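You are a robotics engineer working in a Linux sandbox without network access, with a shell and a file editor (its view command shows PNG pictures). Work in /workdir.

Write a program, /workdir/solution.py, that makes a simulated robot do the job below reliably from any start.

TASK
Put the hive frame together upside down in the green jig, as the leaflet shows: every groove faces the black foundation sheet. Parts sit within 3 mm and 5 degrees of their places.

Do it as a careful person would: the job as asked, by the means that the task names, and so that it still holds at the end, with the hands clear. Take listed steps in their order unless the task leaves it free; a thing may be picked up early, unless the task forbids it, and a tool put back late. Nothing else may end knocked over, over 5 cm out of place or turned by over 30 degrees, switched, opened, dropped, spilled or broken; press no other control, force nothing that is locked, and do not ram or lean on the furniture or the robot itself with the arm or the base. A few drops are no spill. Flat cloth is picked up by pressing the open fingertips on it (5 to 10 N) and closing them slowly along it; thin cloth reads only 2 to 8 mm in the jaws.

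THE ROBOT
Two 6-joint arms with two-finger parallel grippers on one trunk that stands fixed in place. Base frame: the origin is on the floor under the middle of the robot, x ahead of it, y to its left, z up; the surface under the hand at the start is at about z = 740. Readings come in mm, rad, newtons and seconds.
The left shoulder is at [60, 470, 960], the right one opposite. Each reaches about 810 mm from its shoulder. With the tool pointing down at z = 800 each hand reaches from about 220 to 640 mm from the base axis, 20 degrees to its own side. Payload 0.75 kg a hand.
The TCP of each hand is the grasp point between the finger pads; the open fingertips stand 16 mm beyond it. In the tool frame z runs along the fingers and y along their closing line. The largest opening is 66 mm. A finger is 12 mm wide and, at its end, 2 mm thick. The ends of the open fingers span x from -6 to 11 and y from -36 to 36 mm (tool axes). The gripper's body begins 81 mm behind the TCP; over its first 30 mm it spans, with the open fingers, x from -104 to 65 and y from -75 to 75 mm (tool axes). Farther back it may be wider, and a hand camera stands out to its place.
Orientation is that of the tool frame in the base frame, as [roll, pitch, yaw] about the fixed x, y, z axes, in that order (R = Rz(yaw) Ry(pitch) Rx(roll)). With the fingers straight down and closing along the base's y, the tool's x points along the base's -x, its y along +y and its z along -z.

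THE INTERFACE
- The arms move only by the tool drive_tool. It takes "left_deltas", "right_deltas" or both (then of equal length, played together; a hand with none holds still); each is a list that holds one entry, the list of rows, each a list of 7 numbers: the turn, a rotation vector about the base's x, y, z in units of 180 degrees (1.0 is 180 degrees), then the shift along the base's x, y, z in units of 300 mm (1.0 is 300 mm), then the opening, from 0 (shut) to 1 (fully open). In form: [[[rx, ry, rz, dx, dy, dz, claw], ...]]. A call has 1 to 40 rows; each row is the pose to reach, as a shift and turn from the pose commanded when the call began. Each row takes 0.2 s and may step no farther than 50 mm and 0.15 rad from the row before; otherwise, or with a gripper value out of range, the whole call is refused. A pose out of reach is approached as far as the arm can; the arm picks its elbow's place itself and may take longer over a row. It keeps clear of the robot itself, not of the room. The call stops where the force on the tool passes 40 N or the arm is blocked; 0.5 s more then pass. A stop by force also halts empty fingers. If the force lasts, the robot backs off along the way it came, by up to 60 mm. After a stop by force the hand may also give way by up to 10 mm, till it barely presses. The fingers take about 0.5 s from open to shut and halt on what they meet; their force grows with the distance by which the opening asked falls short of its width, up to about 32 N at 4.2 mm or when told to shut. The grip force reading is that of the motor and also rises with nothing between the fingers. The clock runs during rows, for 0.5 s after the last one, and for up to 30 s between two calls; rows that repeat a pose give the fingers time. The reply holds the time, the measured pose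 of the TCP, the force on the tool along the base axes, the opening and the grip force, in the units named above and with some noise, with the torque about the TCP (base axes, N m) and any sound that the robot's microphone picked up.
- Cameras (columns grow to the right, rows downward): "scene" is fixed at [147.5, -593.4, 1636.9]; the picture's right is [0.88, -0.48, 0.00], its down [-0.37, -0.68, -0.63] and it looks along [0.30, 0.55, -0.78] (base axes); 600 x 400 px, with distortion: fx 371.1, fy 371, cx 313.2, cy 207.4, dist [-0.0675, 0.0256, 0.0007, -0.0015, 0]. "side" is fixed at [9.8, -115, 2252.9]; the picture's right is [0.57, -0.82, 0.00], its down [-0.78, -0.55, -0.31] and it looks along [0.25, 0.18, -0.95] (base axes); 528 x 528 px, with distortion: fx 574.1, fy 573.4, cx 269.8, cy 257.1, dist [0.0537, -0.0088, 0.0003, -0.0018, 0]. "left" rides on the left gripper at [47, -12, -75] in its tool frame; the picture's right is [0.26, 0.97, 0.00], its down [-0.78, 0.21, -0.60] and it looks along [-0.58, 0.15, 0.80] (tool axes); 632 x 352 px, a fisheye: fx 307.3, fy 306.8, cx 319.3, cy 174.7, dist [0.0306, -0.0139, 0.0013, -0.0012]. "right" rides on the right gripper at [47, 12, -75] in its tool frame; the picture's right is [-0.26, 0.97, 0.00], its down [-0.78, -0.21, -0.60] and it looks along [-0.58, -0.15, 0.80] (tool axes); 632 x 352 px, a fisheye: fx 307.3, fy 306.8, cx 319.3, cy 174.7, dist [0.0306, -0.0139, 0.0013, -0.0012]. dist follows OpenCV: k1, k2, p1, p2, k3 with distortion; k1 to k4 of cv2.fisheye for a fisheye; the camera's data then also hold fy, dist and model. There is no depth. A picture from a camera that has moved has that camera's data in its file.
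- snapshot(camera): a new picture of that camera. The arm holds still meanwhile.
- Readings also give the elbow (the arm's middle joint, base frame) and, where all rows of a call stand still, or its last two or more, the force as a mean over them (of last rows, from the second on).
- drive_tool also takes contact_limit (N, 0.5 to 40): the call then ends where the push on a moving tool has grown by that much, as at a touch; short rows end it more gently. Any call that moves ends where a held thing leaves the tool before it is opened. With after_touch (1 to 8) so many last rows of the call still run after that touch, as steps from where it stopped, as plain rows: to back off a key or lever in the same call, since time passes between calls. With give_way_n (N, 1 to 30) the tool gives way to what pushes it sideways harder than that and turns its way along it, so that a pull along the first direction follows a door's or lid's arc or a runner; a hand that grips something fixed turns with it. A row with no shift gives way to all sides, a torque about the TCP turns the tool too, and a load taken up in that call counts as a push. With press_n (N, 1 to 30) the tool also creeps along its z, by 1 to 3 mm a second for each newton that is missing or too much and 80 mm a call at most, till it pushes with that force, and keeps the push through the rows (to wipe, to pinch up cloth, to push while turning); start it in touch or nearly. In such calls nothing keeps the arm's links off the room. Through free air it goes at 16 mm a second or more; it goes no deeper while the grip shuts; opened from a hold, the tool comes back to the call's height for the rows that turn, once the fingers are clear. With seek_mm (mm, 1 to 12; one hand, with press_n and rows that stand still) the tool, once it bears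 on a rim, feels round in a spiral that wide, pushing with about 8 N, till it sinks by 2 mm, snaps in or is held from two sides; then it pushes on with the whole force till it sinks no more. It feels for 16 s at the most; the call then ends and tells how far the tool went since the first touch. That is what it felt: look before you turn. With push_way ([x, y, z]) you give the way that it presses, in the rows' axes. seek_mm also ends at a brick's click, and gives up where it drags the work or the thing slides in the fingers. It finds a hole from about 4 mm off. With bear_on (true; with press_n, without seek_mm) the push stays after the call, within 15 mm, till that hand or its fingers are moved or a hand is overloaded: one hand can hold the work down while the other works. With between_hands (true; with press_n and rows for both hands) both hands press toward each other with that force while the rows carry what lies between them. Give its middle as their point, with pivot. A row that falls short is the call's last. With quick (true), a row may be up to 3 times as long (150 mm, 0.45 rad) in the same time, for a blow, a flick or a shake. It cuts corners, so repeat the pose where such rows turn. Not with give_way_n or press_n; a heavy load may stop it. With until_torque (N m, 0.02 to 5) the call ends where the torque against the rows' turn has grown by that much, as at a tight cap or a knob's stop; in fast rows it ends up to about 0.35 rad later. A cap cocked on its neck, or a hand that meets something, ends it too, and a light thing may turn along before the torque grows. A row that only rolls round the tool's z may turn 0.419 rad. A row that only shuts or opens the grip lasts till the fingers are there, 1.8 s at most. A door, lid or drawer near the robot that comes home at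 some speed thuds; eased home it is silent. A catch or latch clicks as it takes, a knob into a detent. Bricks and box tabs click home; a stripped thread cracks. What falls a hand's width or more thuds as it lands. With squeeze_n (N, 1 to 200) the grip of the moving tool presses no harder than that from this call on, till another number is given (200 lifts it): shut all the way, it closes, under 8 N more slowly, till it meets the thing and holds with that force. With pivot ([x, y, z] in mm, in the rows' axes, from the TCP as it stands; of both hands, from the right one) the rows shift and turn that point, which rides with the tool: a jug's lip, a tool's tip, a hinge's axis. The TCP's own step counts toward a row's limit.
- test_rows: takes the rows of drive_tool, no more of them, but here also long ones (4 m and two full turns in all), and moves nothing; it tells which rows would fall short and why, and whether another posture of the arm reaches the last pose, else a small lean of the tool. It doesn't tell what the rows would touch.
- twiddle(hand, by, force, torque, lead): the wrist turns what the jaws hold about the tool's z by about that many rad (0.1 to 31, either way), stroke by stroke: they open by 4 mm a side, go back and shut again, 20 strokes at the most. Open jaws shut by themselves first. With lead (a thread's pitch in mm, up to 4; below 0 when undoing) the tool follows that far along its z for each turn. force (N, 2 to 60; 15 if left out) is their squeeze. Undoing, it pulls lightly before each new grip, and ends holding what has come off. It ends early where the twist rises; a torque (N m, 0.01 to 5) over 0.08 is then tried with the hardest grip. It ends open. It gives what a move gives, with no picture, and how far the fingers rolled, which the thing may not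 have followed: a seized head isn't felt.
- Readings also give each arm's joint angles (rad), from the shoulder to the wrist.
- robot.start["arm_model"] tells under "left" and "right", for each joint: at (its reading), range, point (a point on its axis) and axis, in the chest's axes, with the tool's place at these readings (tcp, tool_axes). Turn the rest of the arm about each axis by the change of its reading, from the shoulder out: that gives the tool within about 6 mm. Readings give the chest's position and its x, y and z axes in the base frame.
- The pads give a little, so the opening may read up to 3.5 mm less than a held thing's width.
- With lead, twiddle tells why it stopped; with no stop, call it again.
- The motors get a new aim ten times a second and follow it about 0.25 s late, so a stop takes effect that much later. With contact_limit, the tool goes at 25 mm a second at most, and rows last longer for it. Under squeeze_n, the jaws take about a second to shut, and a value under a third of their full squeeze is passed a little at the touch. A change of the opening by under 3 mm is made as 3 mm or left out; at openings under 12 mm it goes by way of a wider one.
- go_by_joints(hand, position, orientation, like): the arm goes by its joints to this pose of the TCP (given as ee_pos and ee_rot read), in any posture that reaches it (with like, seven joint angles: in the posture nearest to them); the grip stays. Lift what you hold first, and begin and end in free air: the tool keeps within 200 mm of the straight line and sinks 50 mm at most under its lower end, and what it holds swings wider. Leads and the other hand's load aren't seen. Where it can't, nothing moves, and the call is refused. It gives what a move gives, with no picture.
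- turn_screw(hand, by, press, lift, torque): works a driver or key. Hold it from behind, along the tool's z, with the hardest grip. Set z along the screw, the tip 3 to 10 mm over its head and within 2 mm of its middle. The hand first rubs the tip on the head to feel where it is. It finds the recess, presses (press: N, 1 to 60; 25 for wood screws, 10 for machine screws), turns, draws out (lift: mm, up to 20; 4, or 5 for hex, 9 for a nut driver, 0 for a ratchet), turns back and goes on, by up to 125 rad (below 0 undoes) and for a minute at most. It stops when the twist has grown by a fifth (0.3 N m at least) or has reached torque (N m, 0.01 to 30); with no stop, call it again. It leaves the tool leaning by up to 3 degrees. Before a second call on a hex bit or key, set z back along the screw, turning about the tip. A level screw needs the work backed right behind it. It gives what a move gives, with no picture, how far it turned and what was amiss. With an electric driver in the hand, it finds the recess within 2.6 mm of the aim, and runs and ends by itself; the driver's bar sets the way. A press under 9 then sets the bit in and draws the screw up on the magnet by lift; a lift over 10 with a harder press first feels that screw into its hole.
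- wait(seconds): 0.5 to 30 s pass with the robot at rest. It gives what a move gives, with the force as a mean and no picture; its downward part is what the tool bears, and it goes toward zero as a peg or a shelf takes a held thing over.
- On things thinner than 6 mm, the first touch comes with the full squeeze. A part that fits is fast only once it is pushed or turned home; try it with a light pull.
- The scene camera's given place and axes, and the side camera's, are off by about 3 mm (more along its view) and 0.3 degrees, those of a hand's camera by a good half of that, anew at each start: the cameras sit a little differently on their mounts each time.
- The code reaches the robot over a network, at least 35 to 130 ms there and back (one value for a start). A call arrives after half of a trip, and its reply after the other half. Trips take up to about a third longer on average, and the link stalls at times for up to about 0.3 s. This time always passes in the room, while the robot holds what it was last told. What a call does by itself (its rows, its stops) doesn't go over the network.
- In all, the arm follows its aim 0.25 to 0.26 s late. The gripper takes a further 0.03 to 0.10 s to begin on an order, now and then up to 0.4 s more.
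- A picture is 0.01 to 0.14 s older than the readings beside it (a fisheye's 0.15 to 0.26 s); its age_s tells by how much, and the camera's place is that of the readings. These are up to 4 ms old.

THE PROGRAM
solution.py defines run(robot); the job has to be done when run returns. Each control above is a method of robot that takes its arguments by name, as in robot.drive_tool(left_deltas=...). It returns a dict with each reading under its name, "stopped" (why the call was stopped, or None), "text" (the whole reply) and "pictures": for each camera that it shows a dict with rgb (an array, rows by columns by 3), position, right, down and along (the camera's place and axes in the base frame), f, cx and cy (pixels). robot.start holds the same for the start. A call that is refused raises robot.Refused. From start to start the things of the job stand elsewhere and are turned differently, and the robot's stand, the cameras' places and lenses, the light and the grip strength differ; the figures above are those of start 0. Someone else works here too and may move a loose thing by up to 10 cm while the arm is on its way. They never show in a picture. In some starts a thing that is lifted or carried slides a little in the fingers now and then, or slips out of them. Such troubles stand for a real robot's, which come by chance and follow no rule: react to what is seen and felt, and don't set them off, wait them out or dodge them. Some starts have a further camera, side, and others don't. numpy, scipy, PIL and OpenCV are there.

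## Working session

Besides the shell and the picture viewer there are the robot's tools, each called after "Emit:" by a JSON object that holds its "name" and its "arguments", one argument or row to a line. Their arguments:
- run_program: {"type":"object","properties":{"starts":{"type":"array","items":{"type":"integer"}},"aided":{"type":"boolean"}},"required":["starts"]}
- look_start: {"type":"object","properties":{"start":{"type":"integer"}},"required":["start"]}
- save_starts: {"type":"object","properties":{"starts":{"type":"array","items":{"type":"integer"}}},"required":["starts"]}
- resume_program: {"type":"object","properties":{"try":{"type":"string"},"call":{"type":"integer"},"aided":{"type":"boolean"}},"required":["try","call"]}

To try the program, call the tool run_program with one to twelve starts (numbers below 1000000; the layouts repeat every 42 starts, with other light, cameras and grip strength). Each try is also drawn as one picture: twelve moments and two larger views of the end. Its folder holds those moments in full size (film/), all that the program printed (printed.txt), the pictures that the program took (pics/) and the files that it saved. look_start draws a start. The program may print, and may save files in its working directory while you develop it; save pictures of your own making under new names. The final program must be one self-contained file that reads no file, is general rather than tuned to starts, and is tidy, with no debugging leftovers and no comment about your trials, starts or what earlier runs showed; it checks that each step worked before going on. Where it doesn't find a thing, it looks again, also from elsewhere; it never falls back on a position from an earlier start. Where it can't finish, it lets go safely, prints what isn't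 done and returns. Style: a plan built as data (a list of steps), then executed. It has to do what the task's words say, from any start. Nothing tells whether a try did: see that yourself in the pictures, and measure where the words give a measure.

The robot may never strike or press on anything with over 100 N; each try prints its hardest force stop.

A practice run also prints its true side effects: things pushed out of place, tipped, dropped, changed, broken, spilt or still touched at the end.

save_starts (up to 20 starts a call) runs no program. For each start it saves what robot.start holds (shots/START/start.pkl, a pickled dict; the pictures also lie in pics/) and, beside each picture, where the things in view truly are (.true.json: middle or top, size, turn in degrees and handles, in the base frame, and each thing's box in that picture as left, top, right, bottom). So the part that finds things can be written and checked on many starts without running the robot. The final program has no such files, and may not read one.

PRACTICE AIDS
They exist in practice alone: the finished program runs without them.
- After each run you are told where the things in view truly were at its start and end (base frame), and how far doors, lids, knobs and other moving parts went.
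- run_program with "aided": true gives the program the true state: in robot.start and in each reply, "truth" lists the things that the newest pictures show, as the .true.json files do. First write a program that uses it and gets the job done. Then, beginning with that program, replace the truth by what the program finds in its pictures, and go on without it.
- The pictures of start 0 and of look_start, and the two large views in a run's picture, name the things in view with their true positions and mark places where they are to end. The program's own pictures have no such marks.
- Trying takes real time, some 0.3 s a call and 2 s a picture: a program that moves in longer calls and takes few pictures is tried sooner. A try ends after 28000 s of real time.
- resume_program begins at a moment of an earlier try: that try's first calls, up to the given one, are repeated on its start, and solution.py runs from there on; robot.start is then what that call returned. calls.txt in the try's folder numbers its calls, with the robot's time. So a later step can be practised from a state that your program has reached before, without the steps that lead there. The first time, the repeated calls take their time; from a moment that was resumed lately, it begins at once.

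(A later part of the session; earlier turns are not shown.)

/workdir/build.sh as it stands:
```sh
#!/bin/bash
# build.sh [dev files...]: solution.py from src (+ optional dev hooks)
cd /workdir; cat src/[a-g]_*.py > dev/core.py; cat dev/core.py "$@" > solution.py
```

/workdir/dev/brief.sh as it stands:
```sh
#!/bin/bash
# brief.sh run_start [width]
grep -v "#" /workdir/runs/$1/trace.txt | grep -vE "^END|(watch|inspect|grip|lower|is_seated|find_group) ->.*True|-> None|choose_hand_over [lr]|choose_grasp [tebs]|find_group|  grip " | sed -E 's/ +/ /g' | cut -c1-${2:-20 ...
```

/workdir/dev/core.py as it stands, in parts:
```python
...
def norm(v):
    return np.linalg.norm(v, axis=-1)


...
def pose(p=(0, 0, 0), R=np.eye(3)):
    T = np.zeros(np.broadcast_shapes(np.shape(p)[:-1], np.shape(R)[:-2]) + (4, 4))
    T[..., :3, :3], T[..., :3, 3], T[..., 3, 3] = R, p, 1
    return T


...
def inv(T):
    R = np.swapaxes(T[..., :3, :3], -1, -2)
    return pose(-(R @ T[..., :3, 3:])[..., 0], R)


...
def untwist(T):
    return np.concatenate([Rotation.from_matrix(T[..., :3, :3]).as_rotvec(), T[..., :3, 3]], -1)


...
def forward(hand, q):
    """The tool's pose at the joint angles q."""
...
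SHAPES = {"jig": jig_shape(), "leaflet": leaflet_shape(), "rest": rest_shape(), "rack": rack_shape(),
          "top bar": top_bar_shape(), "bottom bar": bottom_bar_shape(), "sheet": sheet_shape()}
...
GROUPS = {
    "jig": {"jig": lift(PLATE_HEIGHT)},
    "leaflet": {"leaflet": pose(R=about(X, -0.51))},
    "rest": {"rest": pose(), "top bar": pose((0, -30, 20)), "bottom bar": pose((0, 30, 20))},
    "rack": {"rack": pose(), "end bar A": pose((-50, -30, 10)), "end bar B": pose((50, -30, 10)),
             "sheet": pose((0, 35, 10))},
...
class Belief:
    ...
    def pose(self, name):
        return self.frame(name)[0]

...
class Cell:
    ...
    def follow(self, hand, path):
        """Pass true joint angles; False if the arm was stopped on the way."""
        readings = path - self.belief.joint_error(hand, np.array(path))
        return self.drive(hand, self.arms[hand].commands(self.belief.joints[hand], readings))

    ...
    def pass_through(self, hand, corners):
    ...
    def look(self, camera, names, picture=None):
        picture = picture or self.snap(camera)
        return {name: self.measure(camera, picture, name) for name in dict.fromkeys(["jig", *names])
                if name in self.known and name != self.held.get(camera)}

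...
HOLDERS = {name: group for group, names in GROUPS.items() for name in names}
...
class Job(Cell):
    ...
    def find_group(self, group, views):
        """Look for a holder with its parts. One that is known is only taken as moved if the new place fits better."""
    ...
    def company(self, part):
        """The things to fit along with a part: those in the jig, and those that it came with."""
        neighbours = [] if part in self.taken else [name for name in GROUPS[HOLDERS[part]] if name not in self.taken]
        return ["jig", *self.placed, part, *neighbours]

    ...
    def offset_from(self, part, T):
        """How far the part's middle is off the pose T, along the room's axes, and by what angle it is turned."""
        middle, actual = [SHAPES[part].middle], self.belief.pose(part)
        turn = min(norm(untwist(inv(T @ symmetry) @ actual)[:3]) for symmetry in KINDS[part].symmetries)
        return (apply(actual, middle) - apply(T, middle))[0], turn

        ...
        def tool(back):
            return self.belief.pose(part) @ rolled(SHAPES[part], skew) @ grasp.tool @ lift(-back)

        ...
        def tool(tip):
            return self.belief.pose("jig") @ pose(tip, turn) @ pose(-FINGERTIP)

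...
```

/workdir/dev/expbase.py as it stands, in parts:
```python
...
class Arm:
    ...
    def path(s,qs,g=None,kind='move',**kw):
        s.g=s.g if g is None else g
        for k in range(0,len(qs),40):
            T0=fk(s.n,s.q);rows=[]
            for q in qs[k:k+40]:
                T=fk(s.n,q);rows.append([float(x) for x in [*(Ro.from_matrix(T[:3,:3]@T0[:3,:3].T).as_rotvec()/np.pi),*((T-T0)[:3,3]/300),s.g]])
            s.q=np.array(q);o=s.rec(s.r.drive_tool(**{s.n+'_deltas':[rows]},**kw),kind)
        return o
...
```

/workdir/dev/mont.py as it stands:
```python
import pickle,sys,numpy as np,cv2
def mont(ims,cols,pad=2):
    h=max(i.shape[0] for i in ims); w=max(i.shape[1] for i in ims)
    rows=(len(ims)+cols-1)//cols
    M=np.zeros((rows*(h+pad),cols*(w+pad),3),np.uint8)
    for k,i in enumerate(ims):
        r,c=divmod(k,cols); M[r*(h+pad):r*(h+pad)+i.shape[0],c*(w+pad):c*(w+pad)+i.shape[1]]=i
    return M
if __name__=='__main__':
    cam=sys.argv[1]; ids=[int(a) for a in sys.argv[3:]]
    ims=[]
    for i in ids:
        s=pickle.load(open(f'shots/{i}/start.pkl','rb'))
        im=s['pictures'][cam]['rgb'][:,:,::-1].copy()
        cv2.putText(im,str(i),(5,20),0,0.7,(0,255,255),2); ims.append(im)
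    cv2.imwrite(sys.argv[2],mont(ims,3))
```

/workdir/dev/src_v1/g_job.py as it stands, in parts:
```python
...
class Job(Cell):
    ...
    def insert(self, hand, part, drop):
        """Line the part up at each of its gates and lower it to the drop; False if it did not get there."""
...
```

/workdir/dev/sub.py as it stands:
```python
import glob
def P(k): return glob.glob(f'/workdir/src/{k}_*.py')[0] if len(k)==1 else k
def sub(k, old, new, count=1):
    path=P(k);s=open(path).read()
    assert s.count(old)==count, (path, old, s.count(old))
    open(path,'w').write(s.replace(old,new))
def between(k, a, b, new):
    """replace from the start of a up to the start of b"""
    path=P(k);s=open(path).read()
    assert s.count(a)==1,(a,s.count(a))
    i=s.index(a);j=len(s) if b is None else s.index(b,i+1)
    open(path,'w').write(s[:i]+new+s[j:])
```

Emit:
{"name": "resume_program", "arguments": {
  "try": "037_start668",
  "call": 233
}}

```text
start 668: the program ran to its end; ended at 520 s after 6 calls; force stops 0; side effects: none; picture: runs/038_start668/film.png
truly, at the start (base frame, mm): frame top bar middle [407.0, -203.0, 769.0], turned -69.0 degrees; frame end bar middle [581.0, 373.0, 829.0], turned -102.0 degrees; frame end bar middle [560.0, 276.0, 829.0], turned -102.0 degrees; foundation sheet middle [634.0, 310.0, 820.0], turned -102.0 degrees; frame bottom bar middle [463.0, -182.0, 765.0], turned -69.0 degrees; bar rest middle [435.0, -192.0, 750.0], turned -69.0 degrees; hive frame leaflet middle [752.0, -60.0, 873.0], turned -78.0 degrees
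truly, at the end (base frame, mm): frame top bar middle [540.0, 30.0, 764.0], turned -90.0 degrees; frame end bar middle [539.0, 128.0, 834.0], turned 0.0 degrees; frame end bar middle [541.0, -68.0, 834.0], turned 180.0 degrees; foundation sheet middle [637.0, 311.0, 820.0], turned -101.0 degrees; frame bottom bar middle [463.0, -182.0, 765.0], turned -69.0 degrees; bar rest middle [435.0, -192.0, 750.0], turned -69.0 degrees; frame parts rack middle [603.0, 318.0, 761.0], turned -101.0 degrees; hive frame leaflet middle [752.0, -60.0, 873.0], turned -78.0 degrees
t: 517.9
left_ee_pos: [607.9, 372.2, 955.7]
left_ee_rot: [2.775, -0.236, 1.045]
left_wrist_force: [15.0, -3.4, 0.0]
left_mean force: [13.34, -2.61, -0.53]
left_moment: [0.13, 0.21, 0.04]
left_opening: 65.9
left_finger_force: 0.0
left_joint angles: [0.211, 0.443, 0.0, 1.356, -0.122, 0.923, -1.876]
left_elbow: [238.9, 432.0, 1204.9]
right_ee_pos: [482.1, -45.2, 865.4]
right_ee_rot: [-3.082, 1.086, -2.997]
right_wrist_force: [1.4, 1.0, -1.5]
right_mean force: [0.91, 1.43, -1.3]
right_moment: [-0.04, 0.01, 0.07]
right_opening: 25.0
right_finger_force: 0.0
right_joint angles: [1.031, 0.726, 0.0, 1.515, -1.504, 0.806, 2.025]
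right_elbow: [184.9, -261.0, 1145.0]
left joints allow a turn about the tool's z of: [1.047, -4.887]
chest position: [-0.1, -0.1, 960.1]
chest axes: [[1.0, 0.0, 0.0], [0.0, 1.0, 0.0], [0.0, 0.0, 1.0]]
[ 589.1  417.3 1030.7] [ 0.1719 -0.5599 -0.8106]
[ 589.1  417.3 1030.7] [ 0.1718 -0.56   -0.8105]
[ 589.1  417.3 1030.8] [ 0.1721 -0.56   -0.8105]
[ 587.8  417.6 1028.8] [ 0.1666 -0.5589 -0.8124]
```

```bash
cd /workdir; ./build.sh dev/hooks.py; ls runs/038_start668/pics | tail; python3 - <<'E'
import cv2,glob,sys
sys.path.insert(0,'dev')
from mont import mont
fs=sorted(glob.glob('runs/038_start668/pics/*left.png'))[-4:]
ims=[cv2.imread(f)[::-1,::-1].copy() for f in fs]
for im,f in zip(ims,fs):
    cv2.putText(im,f.split('/')[-1],(5,20),0,0.7,(0,255,255),2); cv2.drawMarker(im,(400,150),(0,0,255),0,200,1)
cv2.imwrite('view/a.png',mont(ims,2))
E
```

```text
271_left.json
271_left.png
273_left.json
273_left.png
274_left.json
274_left.png
275_left.json
275_left.png
277_left.json
277_left.png
```

View /workdir/view/a.png

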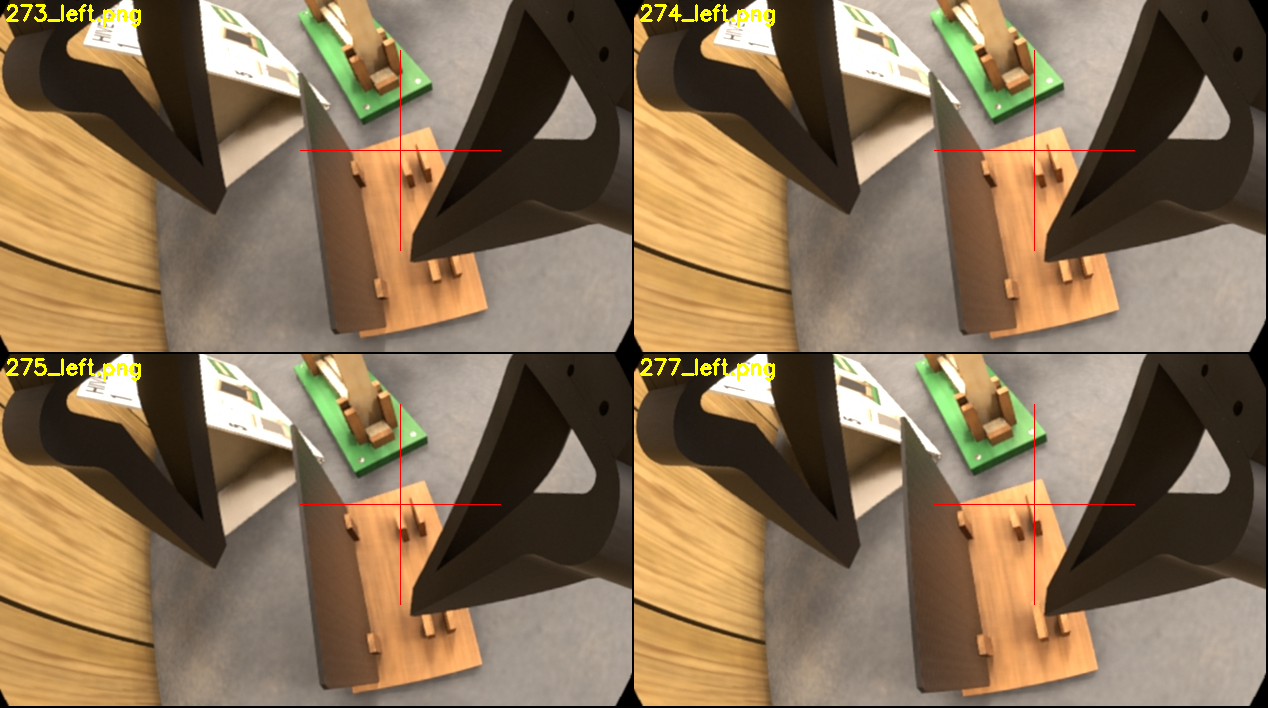

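```bash
cd /workdir; dev/brief.sh 037_start633 260 | sed -n '/put left sheet/,$p' | head -90
```

```text
[ 647.7 c284] put left sheet Way(c=0.75 s=3 roll=0.00 drop=24)
[ 647.7 c284] park right
[ 661.2 c287] watch right sheet 0.5 4
[ 687.0 c295] lower left sheet Way(c=0.77 s=0 roll=0.00 drop=24)
[ 698.6 c301] creep left True q3 0.95 turn [ 0. -0.2 -0. ] (1.2 1.7 21) (0.1 -0.5 14) (0.2 0.2 9) (1.2 0.3 4) (-0.4 -2.3 1) (-0.7 0.7 -1)
[ 723.3 c314] creep left False q3 1.02 turn [-0.9 -0.5 -0.5] (-0.3 1.3 126) (-0.4 0.2 118) (1.1 0.2 117) (-1.1 0.2 111) (-0.0 -2.4 111) (0.3 -4.0 109) (-2.4 -5.8 108) (-3.2 -6.4 108) (-2.6 -5.5 107) (-2.4 -4.4 107) (-2.3 -4.4 107)
[ 723.3 c315] watch right sheet 1.0 2
[ 733.3 c319] height sheet
[ 733.3 c319] height -> 138.1 (0.0s cpu)
[ 733.3 c319] stir left
[ 752.5 c324] creep left False q3 1.14 turn [-1. -0.5 -0.6] (-1.8 -5.4 102) (-2.7 -5.5 102) (-2.9 -5.8 102) (-3.6 -5.9 102)
[ 752.5 c325] watch right sheet 1.0 2
[ 761.1 c329] height sheet
[ 761.1 c329] height -> 139.6 (0.0s cpu)
[ 761.1 c329] stir left
[ 807.7 c342] creep left False q3 1.23 turn [-1.4 -0.9 -1. ] (-2.6 -5.0 101) (-3.0 -5.0 101) (-2.3 -5.2 101) (-3.4 -7.0 100) (-3.6 -7.7 100) (-4.1 -8.3 100) (-4.6 -8.5 99) (-4.8 -9.5 98) (-5.0 -9.9 98) (-6.2 -10.3 98) (-6.2 -10.8 97) (-6.0 -11.0 97)
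[ 807.7 c343] watch right sheet 1.0 2
[ 824.7 c348] height sheet
[ 824.7 c348] height -> 140.3 (0.0s cpu)
[ 824.7 c348] stir left
[ 831.0 c349] lower -> False (7.8s cpu)
Trying to slide in the sheet: the sheet did not go in.
[ 833.6 c350] lift_clear left sheet
[ 833.6 c350] inspect right sheet
[ 837.7 c352] put left sheet Way(c=2.87 s=0 roll=0.00 drop=70)
[ 842.3 c354] watch right sheet 0.5 4
[ 868.1 c362] lower left sheet Way(c=2.49 s=0 roll=0.00 drop=70)
[ 876.2 c366] creep left True q3 1.24 turn [ 0. -0.1 -0.2] (-0.6 1.0 19) (-3.1 -0.5 9) (0.2 -0.0 6) (0.8 -0.2 -0)
[ 906.0 c382] creep left True q3 1.24 turn [-0. -0.1 -0. ] (-0.0 0.3 72) (-0.2 -0.0 67) (0.8 -0.6 62) (1.3 -0.1 58) (-0.3 0.4 52) (-0.4 0.4 45) (0.4 -0.2 39) (0.3 -0.1 33) (0.3 -0.3 28) (0.0 0.2 23) (0.3 0.4 17) (-0.4 0.1 11) (0.2 0.1 4) (-0.6 -0.4 -2)
[ 906.0 c383] watch right sheet 1.0 2
[ 912.3 c387] height sheet
[ 912.3 c387] height -> 69.4 (0.0s cpu)
[ 912.3 c387] height sheet
[ 912.3 c387] height -> 69.4 (0.0s cpu)
[ 912.3 c387] let_go left 2.5
[ 916.7 c390] watch right sheet 0.5 3
[ 936.1 c396] seated? sheet True [ 0.3 0.1 -0.5] 0.2 deg
[ 936.1 c396] locate bottom bar
[ 936.1 c396] inspect right bottom bar
[ 941.1 c398] choose_grasp -> (right, G(p=[36. -0. 10.] z=[-0.8 0. -0.6] x=[ 0.6 0. -0.8] w=25.2 c=0.28)) (2.1s cpu)
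[ 941.1 c398] close_in right bottom bar G(p=[36. -0. 10.] z=[-0.8 0. -0.6] x=[ 0.6 0. -0.8] w=25.2 c=0.28) 0.0
[ 967.5 c410] creep right True q3 1.77 turn [ 0. -0. 0.1] (-20.4 -27.8 29) (-17.0 -24.7 25) (-14.7 -20.7 22) (-13.1 -17.2 18) (-9.0 -14.2 15) (-7.5 -10.2 10) (-4.9 -6.0 7) (-1.7 -2.6 3) (-0.2 0.3 -0)
[ 971.4 c413] lift_clear right bottom bar
[ 971.4 c413] inspect left bottom bar
[ 988.1 c417] put right bottom bar Way(c=0.32 s=1 roll=0.00 drop=0)
[ 988.1 c417] park left
[1001.0 c420] watch left bottom bar 0.5 4
[1026.1 c428] lower right bottom bar Way(c=0.47 s=0 roll=0.00 drop=0)
[1041.5 c435] creep right True q3 0.74 turn [-0. -0. 0.] (0.3 -0.9 24) (-0.0 0.5 21) (0.4 -0.3 13) (0.2 0.0 8) (-0.2 -0.1 2) (0.9 0.4 4) (-1.2 -0.4 -1)
[1058.1 c445] creep right False q3 0.78 turn [ 0.5 -0.3 -0.1] (0.1 -0.5 15) (1.5 -0.1 12) (0.2 0.2 7) (0.7 1.2 3) (0.4 1.3 3) (-0.4 0.4 4) (-0.6 0.3 4) (-0.1 -0.0 3)
[1058.1 c446] watch left bottom bar 1.0 2
[1072.6 c450] height bottom bar
[1072.6 c450] height -> 13.3 (0.0s cpu)
[1072.6 c450] stir right
[1100.3 c456] creep right False q3 1.16 turn [ 1. -0.2 -0.5] (0.5 1.6 6) (0.7 1.1 6) (1.5 0.8 6) (0.8 0.6 6)
[1100.3 c457] watch left bottom bar 1.0 2
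[1105.4 c460] height bottom bar
[1105.4 c460] height -> 15.5 (0.0s cpu)
[1105.4 c460] stir right
[1131.1 c466] creep right True q3 0.64 turn [ 0.4 -0.2 -0.1] (-0.5 2.0 8) (-1.2 0.9 3) (1.6 1.7 3) (-0.3 -1.1 -1)
[1131.1 c467] watch left bottom bar 1.0 2
[1142.2 c471] height bottom bar
[1142.2 c471] height -> 6.0 (0.0s cpu)
[1142.2 c471] lower -> False (8.6s cpu)
Trying to set the bottom bar on top: the bottom bar did not go in.
[1144.7 c472] lift_clear right bottom bar
[1144.7 c472] inspect left bottom bar
[1151.1 c474] put right bottom bar Way(c=1.24 s=0 roll=-0.05 drop=0)
[1152.9 c476] watch left bottom bar 0.5 4
[1176.2 c484] lower right bottom bar Way(c=1.17 s=0 roll=-0.05 drop=0)
[1190.1 c491] creep right True q3 0.64 turn [-0.1 -0.1 0. ] (0.1 -0.2 24) (0.9 -0.7 23) (-0.1 0.4 14) (-0.3 0.2 4) (-0.2 0.1 4) (0.5 0.3 1) (-0.4 -0.5 -1)
[1203.2 c500] creep right False q3 0.69 turn [ 0.5 0. -0.2] (0.3 -0.5 13) (-0.3 -0.3 7) (-0.5 -0.2 2) (-0.1 0.4 2) (0.9 2.1 1) (-0.3 0.9 1) (-0.3 1.1 1)
[1203.2 c501] watch left bottom bar 1.0 2
[1212.0 c505] height bottom bar
[1212.0 c505] height -> 0.9 (0.0s cpu)
[1212.0 c505] height bottom bar
[1212.0 c505] height -> 0.9 (0.0s cpu)
[1212.0 c505] let_go right 24.7
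[1216.7 c508] watch left bottom bar 0.5 3
[1235.0 c514] seated? bottom bar True [ 0.7 -0. -0. ] 0.3 deg
[1235.0 c514] seated? top bar True [ 0.5 -0.3 0.7] 1.7 deg
[1235.0 c514] seated? end bar A True [0.9 0.1 0.4] 0.2 deg
[1235.0 c514] seated? end bar B True [0.6 0.2 0.6] 1.0 deg
[1235.0 c514] seated? bottom bar True [ 0.7 -0. -0. ] 0.3 deg
[1235.0 c514] park left
[1239.1 c515] park right
The frame is together.
```

```bash
cd /workdir; python3 - <<'E'
import sys; sys.path.insert(0,'dev')
from sub import sub
sub('e','''    """Evenly spaced postures after a up to b, such that the tool moves by about `step` from one to the next."""
    T = forward(hand, np.linspace(a, b, 9))
    moves = untwist(inv(T[:-1]) @ T[1:])
    count = 8 * max(norm(moves[:, 3:]).max(), 260 * norm(moves[:, :3]).max()) / step
''','''    """Evenly spaced postures after a up to b, such that the tool moves by `step` at most and the elbow not fast."""
    T = forward(hand, np.linspace(a, b, 9))
    moves = untwist(inv(T[:-1]) @ T[1:])
    count = max(8 * norm(moves[:, 3:]).max(), 8 * 260 * norm(moves[:, :3]).max(), 750 * abs(b[2] - a[2])) / step
''')
sub('f','''    def pass_through(self, hand, corners):
''','''    def pass_through(self, hand, corners):
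        """Go from posture to posture, and give the soft arm time to settle at the last."""
''')
sub('f','''        if not self.follow(hand, path[1:]):''','''        if not self.follow(hand, path[1:] + 3 * path[-1:]):''')
sub('g','''        home = self.belief.pose(holder) @ GROUPS[holder][part]
''','''        home = self.home(part)
''')
sub('g','''    def seat(self, part, height=0.0):''','''    def home(self, part):
        """The part's pose on the holder that it came on."""
        return self.belief.pose(HOLDERS[part]) @ GROUPS[HOLDERS[part]][part]

    def seat(self, part, height=0.0):''')
sub('g','''        if self.look(hand, self.company(part))[part] is False or norm((tool(0) - expected)[:3, 3]) > 15:
''','''        if self.seems_gone(hand, part) or norm((tool(0) - expected)[:3, 3]) > 15:
''')
sub('g','''    def close_in(self, hand, part, grasp, skew=0):''','''    def seems_gone(self, hand, part):
        """Take a last look at a part. Seen edge-on, the sheet mirrors what is around it, so its rack tells more."""
        seen = self.look(hand, self.company(part))
        if part == "sheet" and seen.get(HOLDERS[part]):
            return norm(self.offset_from(part, self.home(part))[0]) > 12
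        return seen[part] is False

    def close_in(self, hand, part, grasp, skew=0):''')
sub('g','''        shape, holder, last = SHAPES[part], HOLDERS[part], self.belief.pose(part)
''','''        shape, last = SHAPES[part], self.belief.pose(part)
''')
sub('g','''        self.find_group(holder, views)
''','''        self.find_group(HOLDERS[part], views)
''')
E
./build.sh dev/hooks.py; awk 'length>120' dev/core.py; grep -h "scene \|side " runs/037*/trace.txt | grep -v "jig\|leaflet" | cut -c1-170
```

```text
[ 219.3 c113]     #34 scene end bar A: True n37 m0.93 f1.00 s1 moved [-1.   1.4 -2.6] g2.0
[ 219.3 c114]     #35 side end bar A: True n46 m0.94 f0.99 s1 moved [ 0.8 -0.5  0.7] g2.0
[ 689.8 c328]     #88 scene sheet: True n99 m0.96 f1.00 s0 moved [-0.7  1.1 -0.8] g1.0
[ 689.8 c329]     #89 side sheet: True n112 m0.98 f1.00 s1 moved [ 0.5 -0.4  0.4] g1.0
[ 298.6 c124]     #35 scene end bar A: True n25 m0.87 f0.99 s0 moved [-0.9  1.2 -1.7] g2.0
[ 298.6 c125]     #36 side end bar A: True n48 m0.95 f1.00 s1 moved [ 2.1 -0.7  0.7] g2.0
[ 222.6 c114]     #34 scene end bar A: True n36 m0.94 f0.99 s0 moved [ 0.3 -1.2  0.6] g2.0
[ 222.6 c115]     #35 side end bar A: True n42 m0.94 f0.99 s0 moved [ 0.4 -0.7  0.1] g2.0
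[ 536.0 c261]     #69 scene sheet: True n75 m0.99 f1.00 s0 moved [-0.4  0.9 -0.2] g1.0
[ 536.0 c262]     #70 side sheet: True n84 m1.00 f1.00 s0 moved [ 0.2 -0.7 -0.4] g1.0
[ 215.7 c101]     #34 side end bar A: True n18 m0.84 f0.92 s0 moved [-0.  -1.4  0.1] g2.0
```

```bash
cd /workdir; python3 - <<'E'
import sys; sys.path.insert(0,'dev')
from sub import sub
sub('g','''        home = self.home(part)
''','''        home = self.belief.pose(holder) @ GROUPS[holder][part]
''')
sub('g','''    def home(self, part):
        """The part's pose on the holder that it came on."""
        return self.belief.pose(HOLDERS[part]) @ GROUPS[HOLDERS[part]][part]

''','')
sub('g','''        shape, last = SHAPES[part], self.belief.pose(part)
''','''        shape, holder, last = SHAPES[part], HOLDERS[part], self.belief.pose(part)
''')
sub('g','''        self.find_group(HOLDERS[part], views)
''','''        self.find_group(holder, views)
''')
sub('g','''        seen = self.look(hand, self.company(part))
        if part == "sheet" and seen.get(HOLDERS[part]):
            return norm(self.offset_from(part, self.home(part))[0]) > 12
''','''        rack = self.belief.pose("rack")
        seen = self.look(hand, self.company(part))
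        if part == "sheet" and seen.get("rack"):
            return norm((self.belief.pose("rack") - rack)[:3, 3]) > 12
''')
E
./build.sh dev/hooks.py; awk 'length>120' dev/core.py
```

```text
(no output)
```

Emit:
{"name": "run_program", "arguments": {
  "starts": [668,636,637,638,639,640,641,642,643,644,645,646],
  "aided": true
}}

```text
start 668: the program ran to its end; ended at 934 s after 384 calls; force stops 0; side effects: none; picture: runs/039_start668/film.png
truly, at the start (base frame, mm): frame top bar middle [407.0, -203.0, 769.0], turned -69.0 degrees; frame end bar middle [581.0, 373.0, 829.0], turned -102.0 degrees; frame end bar middle [560.0, 276.0, 829.0], turned -102.0 degrees; foundation sheet middle [634.0, 310.0, 820.0], turned -102.0 degrees; frame bottom bar middle [463.0, -182.0, 765.0], turned -69.0 degrees; bar rest middle [435.0, -192.0, 750.0], turned -69.0 degrees; hive frame leaflet middle [752.0, -60.0, 873.0], turned -78.0 degrees
truly, at the end (base frame, mm): frame top bar middle [540.0, 30.0, 764.0], turned -90.0 degrees; frame end bar middle [541.0, 128.0, 835.0], turned 0.0 degrees; frame end bar middle [540.0, -68.0, 834.0], turned 180.0 degrees; foundation sheet middle [540.0, 30.0, 837.0], turned 90.0 degrees; frame bottom bar middle [541.0, 29.0, 909.0], turned -90.0 degrees; bar rest middle [435.0, -192.0, 750.0], turned -69.0 degrees; queen cell cup middle [510.0, -545.0, 769.0], turned -90.0 degrees; frame parts rack middle [603.0, 317.0, 761.0], turned -103.0 degrees; queen cell cup middle [510.0, -595.0, 769.0], turned -90.0 degrees
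[934 c384] The frame is together.

start 636: the program ran to its end; ended at 1067 s after 435 calls; force stops 0; side effects: none; picture: runs/039_start636/film.png
truly, at the start (base frame, mm): frame top bar middle [404.0, -330.0, 769.0], turned -67.0 degrees; frame end bar middle [394.0, 276.0, 829.0], turned -63.0 degrees; frame end bar middle [439.0, 187.0, 829.0], turned -63.0 degrees; foundation sheet middle [474.0, 261.0, 820.0], turned -63.0 degrees; frame bottom bar middle [459.0, -307.0, 765.0], turned -67.0 degrees; bar rest middle [431.0, -319.0, 750.0], turned -67.0 degrees; frame parts rack middle [443.0, 245.0, 761.0], turned -63.0 degrees
truly, at the end (base frame, mm): frame top bar middle [541.0, -20.0, 764.0], turned 90.0 degrees; frame end bar middle [541.0, 78.0, 834.0], turned 0.0 degrees; frame end bar middle [541.0, -118.0, 834.0], turned -180.0 degrees; foundation sheet middle [541.0, -21.0, 837.0], turned -90.0 degrees; frame bottom bar middle [541.0, -20.0, 909.0], turned 90.0 degrees; bar rest middle [431.0, -319.0, 750.0], turned -67.0 degrees; frame parts rack middle [444.0, 246.0, 761.0], turned -63.0 degrees
[749 c316] Trying to slide in the sheet: the sheet is not in its seat.
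[852 c354] Trying to slide in the sheet: the sheet left the right hand.
[1066 c435] The frame is together.

start 637: the program ran to its end; ended at 977 s after 408 calls; force stops 0; side effects: none; picture: runs/039_start637/film.png
truly, at the start (base frame, mm): frame top bar middle [509.0, -272.0, 769.0], turned -75.0 degrees; frame end bar middle [505.0, 410.0, 829.0], turned -99.0 degrees; frame end bar middle [490.0, 312.0, 829.0], turned -99.0 degrees; foundation sheet middle [562.0, 351.0, 820.0], turned -99.0 degrees; frame bottom bar middle [567.0, -256.0, 765.0], turned -75.0 degrees; bar rest middle [538.0, -264.0, 750.0], turned -75.0 degrees; frame parts rack middle [527.0, 356.0, 761.0], turned -99.0 degrees
truly, at the end (base frame, mm): frame top bar middle [540.0, 80.0, 764.0], turned -90.0 degrees; frame end bar middle [541.0, 178.0, 834.0], turned 0.0 degrees; frame end bar middle [540.0, -18.0, 834.0], turned 180.0 degrees; foundation sheet middle [540.0, 81.0, 837.0], turned -90.0 degrees; frame bottom bar middle [541.0, 81.0, 909.0], turned -90.0 degrees; frame parts rack middle [527.0, 357.0, 761.0], turned -99.0 degrees; queen cell cup middle [510.0, -495.0, 769.0], turned -90.0 degrees; bar rest middle [538.0, -264.0, 750.0], turned -75.0 degrees; queen cell cup middle [510.0, -545.0, 769.0], turned -90.0 degrees; queen cell cup middle [570.0, -520.0, 769.0], turned -90.0 degrees
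[439 c186] Trying to stand the right end bar on it: the left hand missed the end bar B.
[977 c408] The frame is together.

start 638: the program ran to its end; ended at 836 s after 352 calls; force stops 0; side effects: none; picture: runs/039_start638/film.png
truly, at the start (base frame, mm): frame top bar middle [395.0, -277.0, 769.0], turned -95.0 degrees; frame end bar middle [444.0, 403.0, 829.0], turned -81.0 degrees; frame end bar middle [461.0, 305.0, 829.0], turned -81.0 degrees; foundation sheet middle [517.0, 364.0, 820.0], turned -81.0 degrees; frame bottom bar middle [455.0, -282.0, 765.0], turned -95.0 degrees; frame parts rack middle [482.0, 359.0, 761.0], turned -81.0 degrees; bar rest middle [425.0, -279.0, 750.0], turned -95.0 degrees
truly, at the end (base frame, mm): frame top bar middle [539.0, 30.0, 764.0], turned -90.0 degrees; frame end bar middle [539.0, 128.0, 834.0], turned 0.0 degrees; frame end bar middle [539.0, -68.0, 834.0], turned -180.0 degrees; foundation sheet middle [539.0, 29.0, 837.0], turned -90.0 degrees; frame bottom bar middle [539.0, 31.0, 909.0], turned -90.0 degrees; bar rest middle [425.0, -279.0, 750.0], turned -95.0 degrees; frame parts rack middle [482.0, 359.0, 761.0], turned -81.0 degrees; queen cell cup middle [510.0, -545.0, 769.0], turned -90.0 degrees
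[330 c138] Trying to stand the left end bar on it: the end bar A is not in its seat.
[836 c352] The frame is together.

start 639: the program ran to its end; ended at 874 s after 357 calls; force stops 0; side effects: none; picture: runs/039_start639/film.png
truly, at the start (base frame, mm): frame top bar middle [470.0, -355.0, 769.0], turned -100.0 degrees; frame end bar middle [460.0, 278.0, 829.0], turned -117.0 degrees; frame end bar middle [415.0, 189.0, 829.0], turned -117.0 degrees; foundation sheet middle [496.0, 205.0, 820.0], turned -117.0 degrees; frame bottom bar middle [529.0, -365.0, 765.0], turned -100.0 degrees; frame parts rack middle [465.0, 220.0, 761.0], turned -117.0 degrees; bar rest middle [499.0, -360.0, 750.0], turned -100.0 degrees
truly, at the end (base frame, mm): frame top bar middle [541.0, -20.0, 764.0], turned 90.0 degrees; frame end bar middle [541.0, 79.0, 835.0], turned 0.0 degrees; frame end bar middle [540.0, -119.0, 835.0], turned -180.0 degrees; foundation sheet middle [540.0, -21.0, 837.0], turned -90.0 degrees; frame bottom bar middle [541.0, -21.0, 909.0], turned 90.0 degrees; bar rest middle [499.0, -360.0, 750.0], turned -100.0 degrees; frame parts rack middle [465.0, 220.0, 761.0], turned -117.0 degrees
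[874 c357] The frame is together.

start 640: the program ran to its end; ended at 958 s after 387 calls; force stops 0; side effects: none; picture: runs/039_start640/film.png
truly, at the start (base frame, mm): frame top bar middle [442.0, -295.0, 769.0], turned -85.0 degrees; frame end bar middle [555.0, 322.0, 829.0], turned -104.0 degrees; frame end bar middle [531.0, 225.0, 829.0], turned -104.0 degrees; foundation sheet middle [606.0, 258.0, 820.0], turned -104.0 degrees; frame bottom bar middle [502.0, -289.0, 765.0], turned -85.0 degrees; bar rest middle [472.0, -292.0, 750.0], turned -85.0 degrees
truly, at the end (base frame, mm): frame top bar middle [541.0, -20.0, 764.0], turned -90.0 degrees; frame end bar middle [541.0, 78.0, 835.0], turned 0.0 degrees; frame end bar middle [541.0, -117.0, 835.0], turned 180.0 degrees; foundation sheet middle [541.0, -20.0, 837.0], turned -90.0 degrees; frame bottom bar middle [541.0, -20.0, 909.0], turned -90.0 degrees; bar rest middle [472.0, -292.0, 750.0], turned -85.0 degrees; frame parts rack middle [571.0, 266.0, 761.0], turned -104.0 degrees
[958 c387] The frame is together.

start 641: the program ran to its end; ended at 930 s after 383 calls; force stops 0; side effects: none; picture: runs/039_start641/film.png
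truly, at the start (base frame, mm): frame top bar middle [520.0, -205.0, 769.0], turned -117.0 degrees; frame end bar middle [558.0, 418.0, 829.0], turned -83.0 degrees; frame end bar middle [570.0, 319.0, 829.0], turned -83.0 degrees; foundation sheet middle [628.0, 376.0, 820.0], turned -83.0 degrees; frame bottom bar middle [573.0, -233.0, 765.0], turned -117.0 degrees; frame parts rack middle [594.0, 372.0, 761.0], turned -83.0 degrees; bar rest middle [546.0, -219.0, 750.0], turned -117.0 degrees
truly, at the end (base frame, mm): frame top bar middle [541.0, 80.0, 764.0], turned -90.0 degrees; frame end bar middle [541.0, 178.0, 834.0], turned 0.0 degrees; frame end bar middle [541.0, -18.0, 834.0], turned 180.0 degrees; foundation sheet middle [541.0, 81.0, 837.0], turned -90.0 degrees; frame bottom bar middle [541.0, 80.0, 909.0], turned -90.0 degrees; queen cell cup middle [510.0, -495.0, 769.0], turned -90.0 degrees; queen cell cup middle [510.0, -545.0, 769.0], turned -90.0 degrees; frame parts rack middle [593.0, 372.0, 761.0], turned -83.0 degrees; bar rest middle [546.0, -219.0, 750.0], turned -117.0 degrees; queen cell cup middle [570.0, -520.0, 769.0], turned -90.0 degrees
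[930 c383] The frame is together.

start 642: the program ran to its end; ended at 964 s after 391 calls; force stops 0; side effects: none; picture: runs/039_start642/film.png
truly, at the start (base frame, mm): frame top bar middle [593.0, -262.0, 769.0], turned -91.0 degrees; frame end bar middle [583.0, 397.0, 829.0], turned -111.0 degrees; frame end bar middle [547.0, 304.0, 829.0], turned -111.0 degrees; foundation sheet middle [626.0, 327.0, 820.0], turned -111.0 degrees; frame bottom bar middle [653.0, -263.0, 765.0], turned -91.0 degrees; queen cell cup middle [510.0, -645.0, 769.0], turned -90.0 degrees; queen cell cup middle [510.0, -595.0, 769.0], turned -90.0 degrees; queen cell cup middle [510.0, -545.0, 769.0], turned -90.0 degrees; cell bar middle [425.0, -860.0, 751.0], turned -90.0 degrees; queen cell cup middle [570.0, -620.0, 769.0], turned -90.0 degrees; cup rack middle [540.0, -595.0, 750.0], turned -90.0 degrees; queen cell cup middle [570.0, -570.0, 769.0], turned -90.0 degrees
truly, at the end (base frame, mm): frame top bar middle [540.0, 30.0, 764.0], turned -90.0 degrees; frame end bar middle [539.0, 128.0, 834.0], turned 0.0 degrees; frame end bar middle [541.0, -68.0, 834.0], turned -180.0 degrees; foundation sheet middle [540.0, 31.0, 837.0], turned 90.0 degrees; frame bottom bar middle [540.0, 31.0, 909.0], turned -89.0 degrees; queen cell cup middle [510.0, -545.0, 769.0], turned -90.0 degrees; frame parts rack middle [594.0, 338.0, 761.0], turned -109.0 degrees
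[964 c391] The frame is together.

start 643: the program ran to its end; ended at 1144 s after 437 calls; force stops 0; side effects: none; picture: runs/039_start643/film.png
truly, at the start (base frame, mm): frame top bar middle [521.0, -361.0, 769.0], turned -58.0 degrees; frame end bar middle [499.0, 246.0, 829.0], turned -85.0 degrees; frame end bar middle [507.0, 146.0, 829.0], turned -85.0 degrees; foundation sheet middle [567.0, 201.0, 820.0], turned -85.0 degrees; frame bottom bar middle [572.0, -329.0, 765.0], turned -58.0 degrees; frame parts rack middle [532.0, 199.0, 761.0], turned -85.0 degrees
truly, at the end (base frame, mm): frame top bar middle [540.0, -70.0, 764.0], turned -90.0 degrees; frame end bar middle [539.0, 28.0, 835.0], turned 0.0 degrees; frame end bar middle [540.0, -168.0, 835.0], turned -180.0 degrees; foundation sheet middle [540.0, -70.0, 837.0], turned -90.0 degrees; frame bottom bar middle [540.0, -69.0, 909.0], turned 90.0 degrees; bar rest middle [547.0, -345.0, 750.0], turned -58.0 degrees; frame parts rack middle [534.0, 199.0, 761.0], turned -85.0 degrees
[89 c37] Trying to lay in the top bar: the top bar left the right hand.
[234 c80] Trying to lay in the top bar: the top bar left the right hand.
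[1144 c437] The frame is together.

start 644: the program ran to its end; ended at 899 s after 368 calls; force stops 0; side effects: none; picture: runs/039_start644/film.png
truly, at the start (base frame, mm): frame top bar middle [507.0, -249.0, 769.0], turned -112.0 degrees; frame end bar middle [458.0, 340.0, 829.0], turned -61.0 degrees; frame end bar middle [506.0, 252.0, 829.0], turned -61.0 degrees; foundation sheet middle [539.0, 328.0, 820.0], turned -61.0 degrees; frame bottom bar middle [563.0, -272.0, 765.0], turned -112.0 degrees; frame parts rack middle [508.0, 311.0, 761.0], turned -61.0 degrees; hive frame leaflet middle [759.0, 12.0, 873.0], turned -96.0 degrees; bar rest middle [535.0, -261.0, 750.0], turned -112.0 degrees
truly, at the end (base frame, mm): frame top bar middle [539.0, 30.0, 764.0], turned -90.0 degrees; frame end bar middle [539.0, 129.0, 835.0], turned 0.0 degrees; frame end bar middle [539.0, -68.0, 834.0], turned -180.0 degrees; foundation sheet middle [540.0, 30.0, 837.0], turned -90.0 degrees; frame bottom bar middle [539.0, 31.0, 909.0], turned -90.0 degrees; frame parts rack middle [510.0, 312.0, 761.0], turned -58.0 degrees; bar rest middle [535.0, -261.0, 750.0], turned -112.0 degrees; queen cell cup middle [510.0, -545.0, 769.0], turned -90.0 degrees
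[899 c368] The frame is together.

start 645: the program ran to its end; ended at 898 s after 369 calls; force stops 0; side effects: none; picture: runs/039_start645/film.png
truly, at the start (base frame, mm): frame top bar middle [491.0, -287.0, 769.0], turned -92.0 degrees; frame end bar middle [496.0, 354.0, 829.0], turned -65.0 degrees; frame end bar middle [538.0, 264.0, 829.0], turned -65.0 degrees; foundation sheet middle [576.0, 336.0, 820.0], turned -65.0 degrees; frame bottom bar middle [551.0, -289.0, 765.0], turned -92.0 degrees; frame parts rack middle [544.0, 322.0, 761.0], turned -65.0 degrees; bar rest middle [521.0, -288.0, 750.0], turned -92.0 degrees
truly, at the end (base frame, mm): frame top bar middle [541.0, 30.0, 764.0], turned -90.0 degrees; frame end bar middle [541.0, 128.0, 835.0], turned 0.0 degrees; frame end bar middle [541.0, -68.0, 835.0], turned 180.0 degrees; foundation sheet middle [541.0, 29.0, 837.0], turned -90.0 degrees; frame bottom bar middle [541.0, 30.0, 909.0], turned -90.0 degrees; frame parts rack middle [544.0, 322.0, 761.0], turned -65.0 degrees; bar rest middle [521.0, -288.0, 750.0], turned -92.0 degrees; queen cell cup middle [510.0, -545.0, 769.0], turned -90.0 degrees
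[898 c369] The frame is together.

start 646: the program ran to its end; ended at 1086 s after 446 calls; force stops 0; side effects: none; picture: runs/039_start646/film.png
truly, at the start (base frame, mm): frame top bar middle [573.0, -282.0, 769.0], turned -122.0 degrees; frame end bar middle [504.0, 330.0, 829.0], turned -127.0 degrees; frame end bar middle [444.0, 249.0, 829.0], turned -127.0 degrees; foundation sheet middle [526.0, 251.0, 820.0], turned -127.0 degrees; frame bottom bar middle [624.0, -314.0, 765.0], turned -122.0 degrees; bar rest middle [599.0, -298.0, 750.0], turned -122.0 degrees
truly, at the end (base frame, mm): frame top bar middle [591.0, 30.0, 764.0], turned -90.0 degrees; frame end bar middle [591.0, 128.0, 835.0], turned 0.0 degrees; frame end bar middle [591.0, -68.0, 835.0], turned 180.0 degrees; foundation sheet middle [591.0, 30.0, 837.0], turned 90.0 degrees; frame bottom bar middle [591.0, 29.0, 909.0], turned -90.0 degrees; frame parts rack middle [498.0, 272.0, 761.0], turned -127.0 degrees; bar rest middle [599.0, -298.0, 750.0], turned -122.0 degrees; queen cell cup middle [560.0, -545.0, 769.0], turned -90.0 degrees
[76 c36] Trying to lay in the top bar: the top bar left the right hand.
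[1086 c446] The frame is together.
```

```bash
cd /workdir; for r in 037_start633 039_start643 039_start646; do echo == $r; dev/brief.sh $r 200 | grep -B7 "left the right hand" | head -30; done; echo; dev/brief.sh 039_start636 260 | sed -n '/put .* sheet/,/locate bottom/p'
```

```text
== 037_start633
[ 34.7 c21] locate top bar
[ 34.7 c21] inspect right top bar
[ 44.1 c23] choose_grasp -> (right, G(p=[36. -0. 17.] z=[-0.8 0. -0.6] x=[-0.6 0. 0.8] w=27.0 c=0.35)) (8.0s cpu)
[ 44.1 c23] close_in right top bar G(p=[36. -0. 17.] z=[-0.8 0. -0.6] x=[-0.6 0. 0.8] w=27.0 c=0.35) 0.0
[ 75.3 c35] creep right True q3 1.97 turn [ 0.3 -0.1 0.1] (-20.8 -28.1 29) (-17.6 -24.7 26) (-14.8 -21.0 22) (-12.5 -17.2 17) (-9.2 -13.4 14) (-6.5 -9.0 11) (-4.2 -6.7 6) (-1.7 -3.1 3) (0.6 0.3 -0)
[ 79.3 c37] ** drive_tool ['right_deltas'] ['stopped in row 7 (right hand): the held thing left the tool; the commanded pose is now the measured one'] stopped in row 7 (right hand): the held thing lef
Trying to lay in the top bar: the top bar left the right hand.
== 039_start643
[ 41.2 c21] locate top bar
[ 41.2 c21] inspect right top bar
[ 48.9 c23] choose_grasp -> (right, G(p=[-19. -0. 19.] z=[ 0.5 0. -0.9] x=[0.9 0. 0.5] w=27.0 c=0.20)) (9.0s cpu)
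[ 48.9 c23] close_in right top bar G(p=[-19. -0. 19.] z=[ 0.5 0. -0.9] x=[0.9 0. 0.5] w=27.0 c=0.20) 0.0
[ 85.1 c35] creep right True q3 1.64 turn [ 0. -0.3 0.1] (-11.2 17.5 38) (-10.2 16.1 33) (-9.0 13.6 28) (-8.1 11.1 23) (-4.6 8.8 18) (-3.8 6.8 13) (-2.1 4.1 8) (-0.3 2.1 3) (0.8 -0.1 1)
[ 89.1 c37] ** drive_tool ['right_deltas'] ['stopped in row 8 (right hand): the held thing left the tool; the commanded pose is now the measured one'] stopped in row 8 (right hand): the held thing lef
Trying to lay in the top bar: the top bar left the right hand.
--
[ 174.9 c58] close_in right top bar G(p=[-19. -0. 19.] z=[ 0.5 0. -0.9] x=[0.9 0. 0.5] w=27.0 c=0.20) 0.0
[ 210.8 c71] creep right True q3 1.22 turn [ 0.1 0.1 -0.1] (13.2 -19.5 41) (10.7 -18.1 35) (8.5 -15.3 30) (8.2 -12.4 27) (7.0 -9.8 23) (5.7 -8.4 19) (4.2 -5.9 13) (2.9 -3.7 8) (1.5 -1.7 3) (-1.0 0.6 -
[ 214.6 c74] lift_clear right top bar
[ 214.6 c74] inspect left top bar
[ 225.4 c78] put right top bar Way(c=0.31 s=0 roll=0.00 drop=6)
[ 225.4 c78] park left
[ 234.2 c80] ** drive_tool ['right_deltas'] ['stopped in row 6 (right hand): the held thing left the tool; the commanded pose is now the measured one'] stopped in row 6 (right hand): the held thing le
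Trying to lay in the top bar: the top bar left the right hand.
== 039_start646
[ 36.2 c20] locate top bar
[ 36.2 c20] inspect right top bar
[ 45.0 c22] choose_grasp -> (right, G(p=[16. -0. 14.] z=[-0.6 0. -0.8] x=[-0.8 0. 0.6] w=27.0 c=0.05)) (4.5s cpu)
[ 45.0 c22] close_in right top bar G(p=[16. -0. 14.] z=[-0.6 0. -0.8] x=[-0.8 0. 0.6] w=27.0 c=0.05) 0.0
[ 72.1 c34] creep right True q3 1.73 turn [-0. 0.2 -0.1] (-14.9 -23.9 36) (-13.5 -21.1 30) (-11.4 -18.0 25) (-9.7 -14.6 20) (-7.8 -11.6 16) (-5.2 -7.9 12) (-2.3 -4.9 8) (-1.3 -1.6 2) (0.0 -0.1 -0)
[ 76.4 c36] ** drive_tool ['right_deltas'] ['stopped in row 8 (right hand): the held thing left the tool; the commanded pose is now the measured one'] stopped in row 8 (right hand): the held thing lef
Trying to lay in the top bar: the top bar left the right hand.

[ 609.7 c261] put left sheet Way(c=1.11 s=3 roll=0.00 drop=36)
[ 609.7 c261] park right
[ 627.2 c265] watch right sheet 0.5 4
[ 651.0 c273] lower left sheet Way(c=1.11 s=0 roll=0.00 drop=36)
[ 659.8 c278] creep left True q3 0.90 turn [ 0.1 -0.3 -0.2] (1.1 1.4 17) (0.2 -0.3 9) (-0.1 -0.7 7) (-0.4 -0.9 3) (-0.0 0.8 -1)
[ 703.2 c301] creep left True q3 1.07 turn [ 0.2 -0. -0.1] (-0.0 0.3 77) (-0.8 0.8 69) (0.1 0.3 62) (0.5 -0.4 57) (0.6 -0.6 52) (0.4 -0.3 47) (0.9 0.1 42) (0.3 0.7 36) (-0.8 0.6 29) (-0.7 0.6 21) (-0.6 -0.2 17) (-1.0 0.2 10) (-0.2 0.1 2) (-0.2 0.1 -0)
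[ 703.2 c302] watch right sheet 1.0 2
[ 721.1 c307] height sheet
[ 721.1 c307] height -> 34.4 (0.0s cpu)
[ 721.1 c307] height sheet
[ 721.1 c307] height -> 34.4 (0.0s cpu)
[ 721.1 c307] let_go left 2.8
[ 725.3 c310] watch right sheet 0.5 3
[ 749.2 c316] seated? sheet False [ 4.4 2.2 -0.4] 6.2 deg
Trying to slide in the sheet: the sheet is not in its seat.
[ 749.2 c316] locate sheet
[ 749.2 c316] inspect right sheet
[ 753.5 c318] inspect -> False (0.6s cpu)
[ 753.5 c318] rediscover sheet
[ 753.5 c318] back_off left
[ 757.6 c319] park left
[ 775.9 c328] confirm sheet T[539.6 -21.1 767.1] list
[ 794.5 c332] inspect right sheet
[ 814.7 c339] confirm -> True (2.4s cpu)
[ 814.7 c339] seated? sheet False [ 2.5 -1.7 0.4] 0.2 deg
[ 814.7 c339] choose_grasp -> (right, G(p=[-28. -0. 133.] z=[ 0.8 0. -0.6] x=[0.6 0. 0.8] w=3.0 c=0.57)) (8.0s cpu)
[ 814.7 c339] close_in right sheet G(p=[-28. -0. 133.] z=[ 0.8 0. -0.6] x=[0.6 0. 0.8] w=3.0 c=0.57) 0
[ 848.3 c352] creep right True q3 1.02 turn [ 0.4 -0.3 -0. ] (-0.3 -33.4 31) (0.7 -29.5 31) (-0.0 -29.2 23) (-0.6 -23.1 18) (0.3 -17.8 17) (-0.5 -13.3 13) (0.6 -11.5 6) (-0.2 -6.3 5) (-0.1 -1.1 2) (0.6 2.0 1)
[ 852.3 c354] ** drive_tool ['right_deltas'] ['stopped in row 8 (right hand): the held thing left the tool; the commanded pose is now the measured one'] stopped in row 8 (right hand): the held thing left the tool; the commanded pose is now the measured one
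Trying to slide in the sheet: the sheet left the right hand.
[ 852.3 c354] locate sheet
[ 852.3 c354] rediscover sheet
[ 852.3 c354] back_off right
[ 856.8 c356] park left
[ 878.0 c367] confirm sheet T[540.9 -21.7 767.8] list
[ 909.5 c373] inspect right sheet
[ 926.5 c378] confirm -> True (1.8s cpu)
[ 926.5 c378] seated? sheet True [ 1.3 -1. -0.4] 0.1 deg
[ 926.5 c378] seated? sheet True [ 1.3 -1. -0.4] 0.1 deg
[ 926.5 c378] locate bottom bar
```

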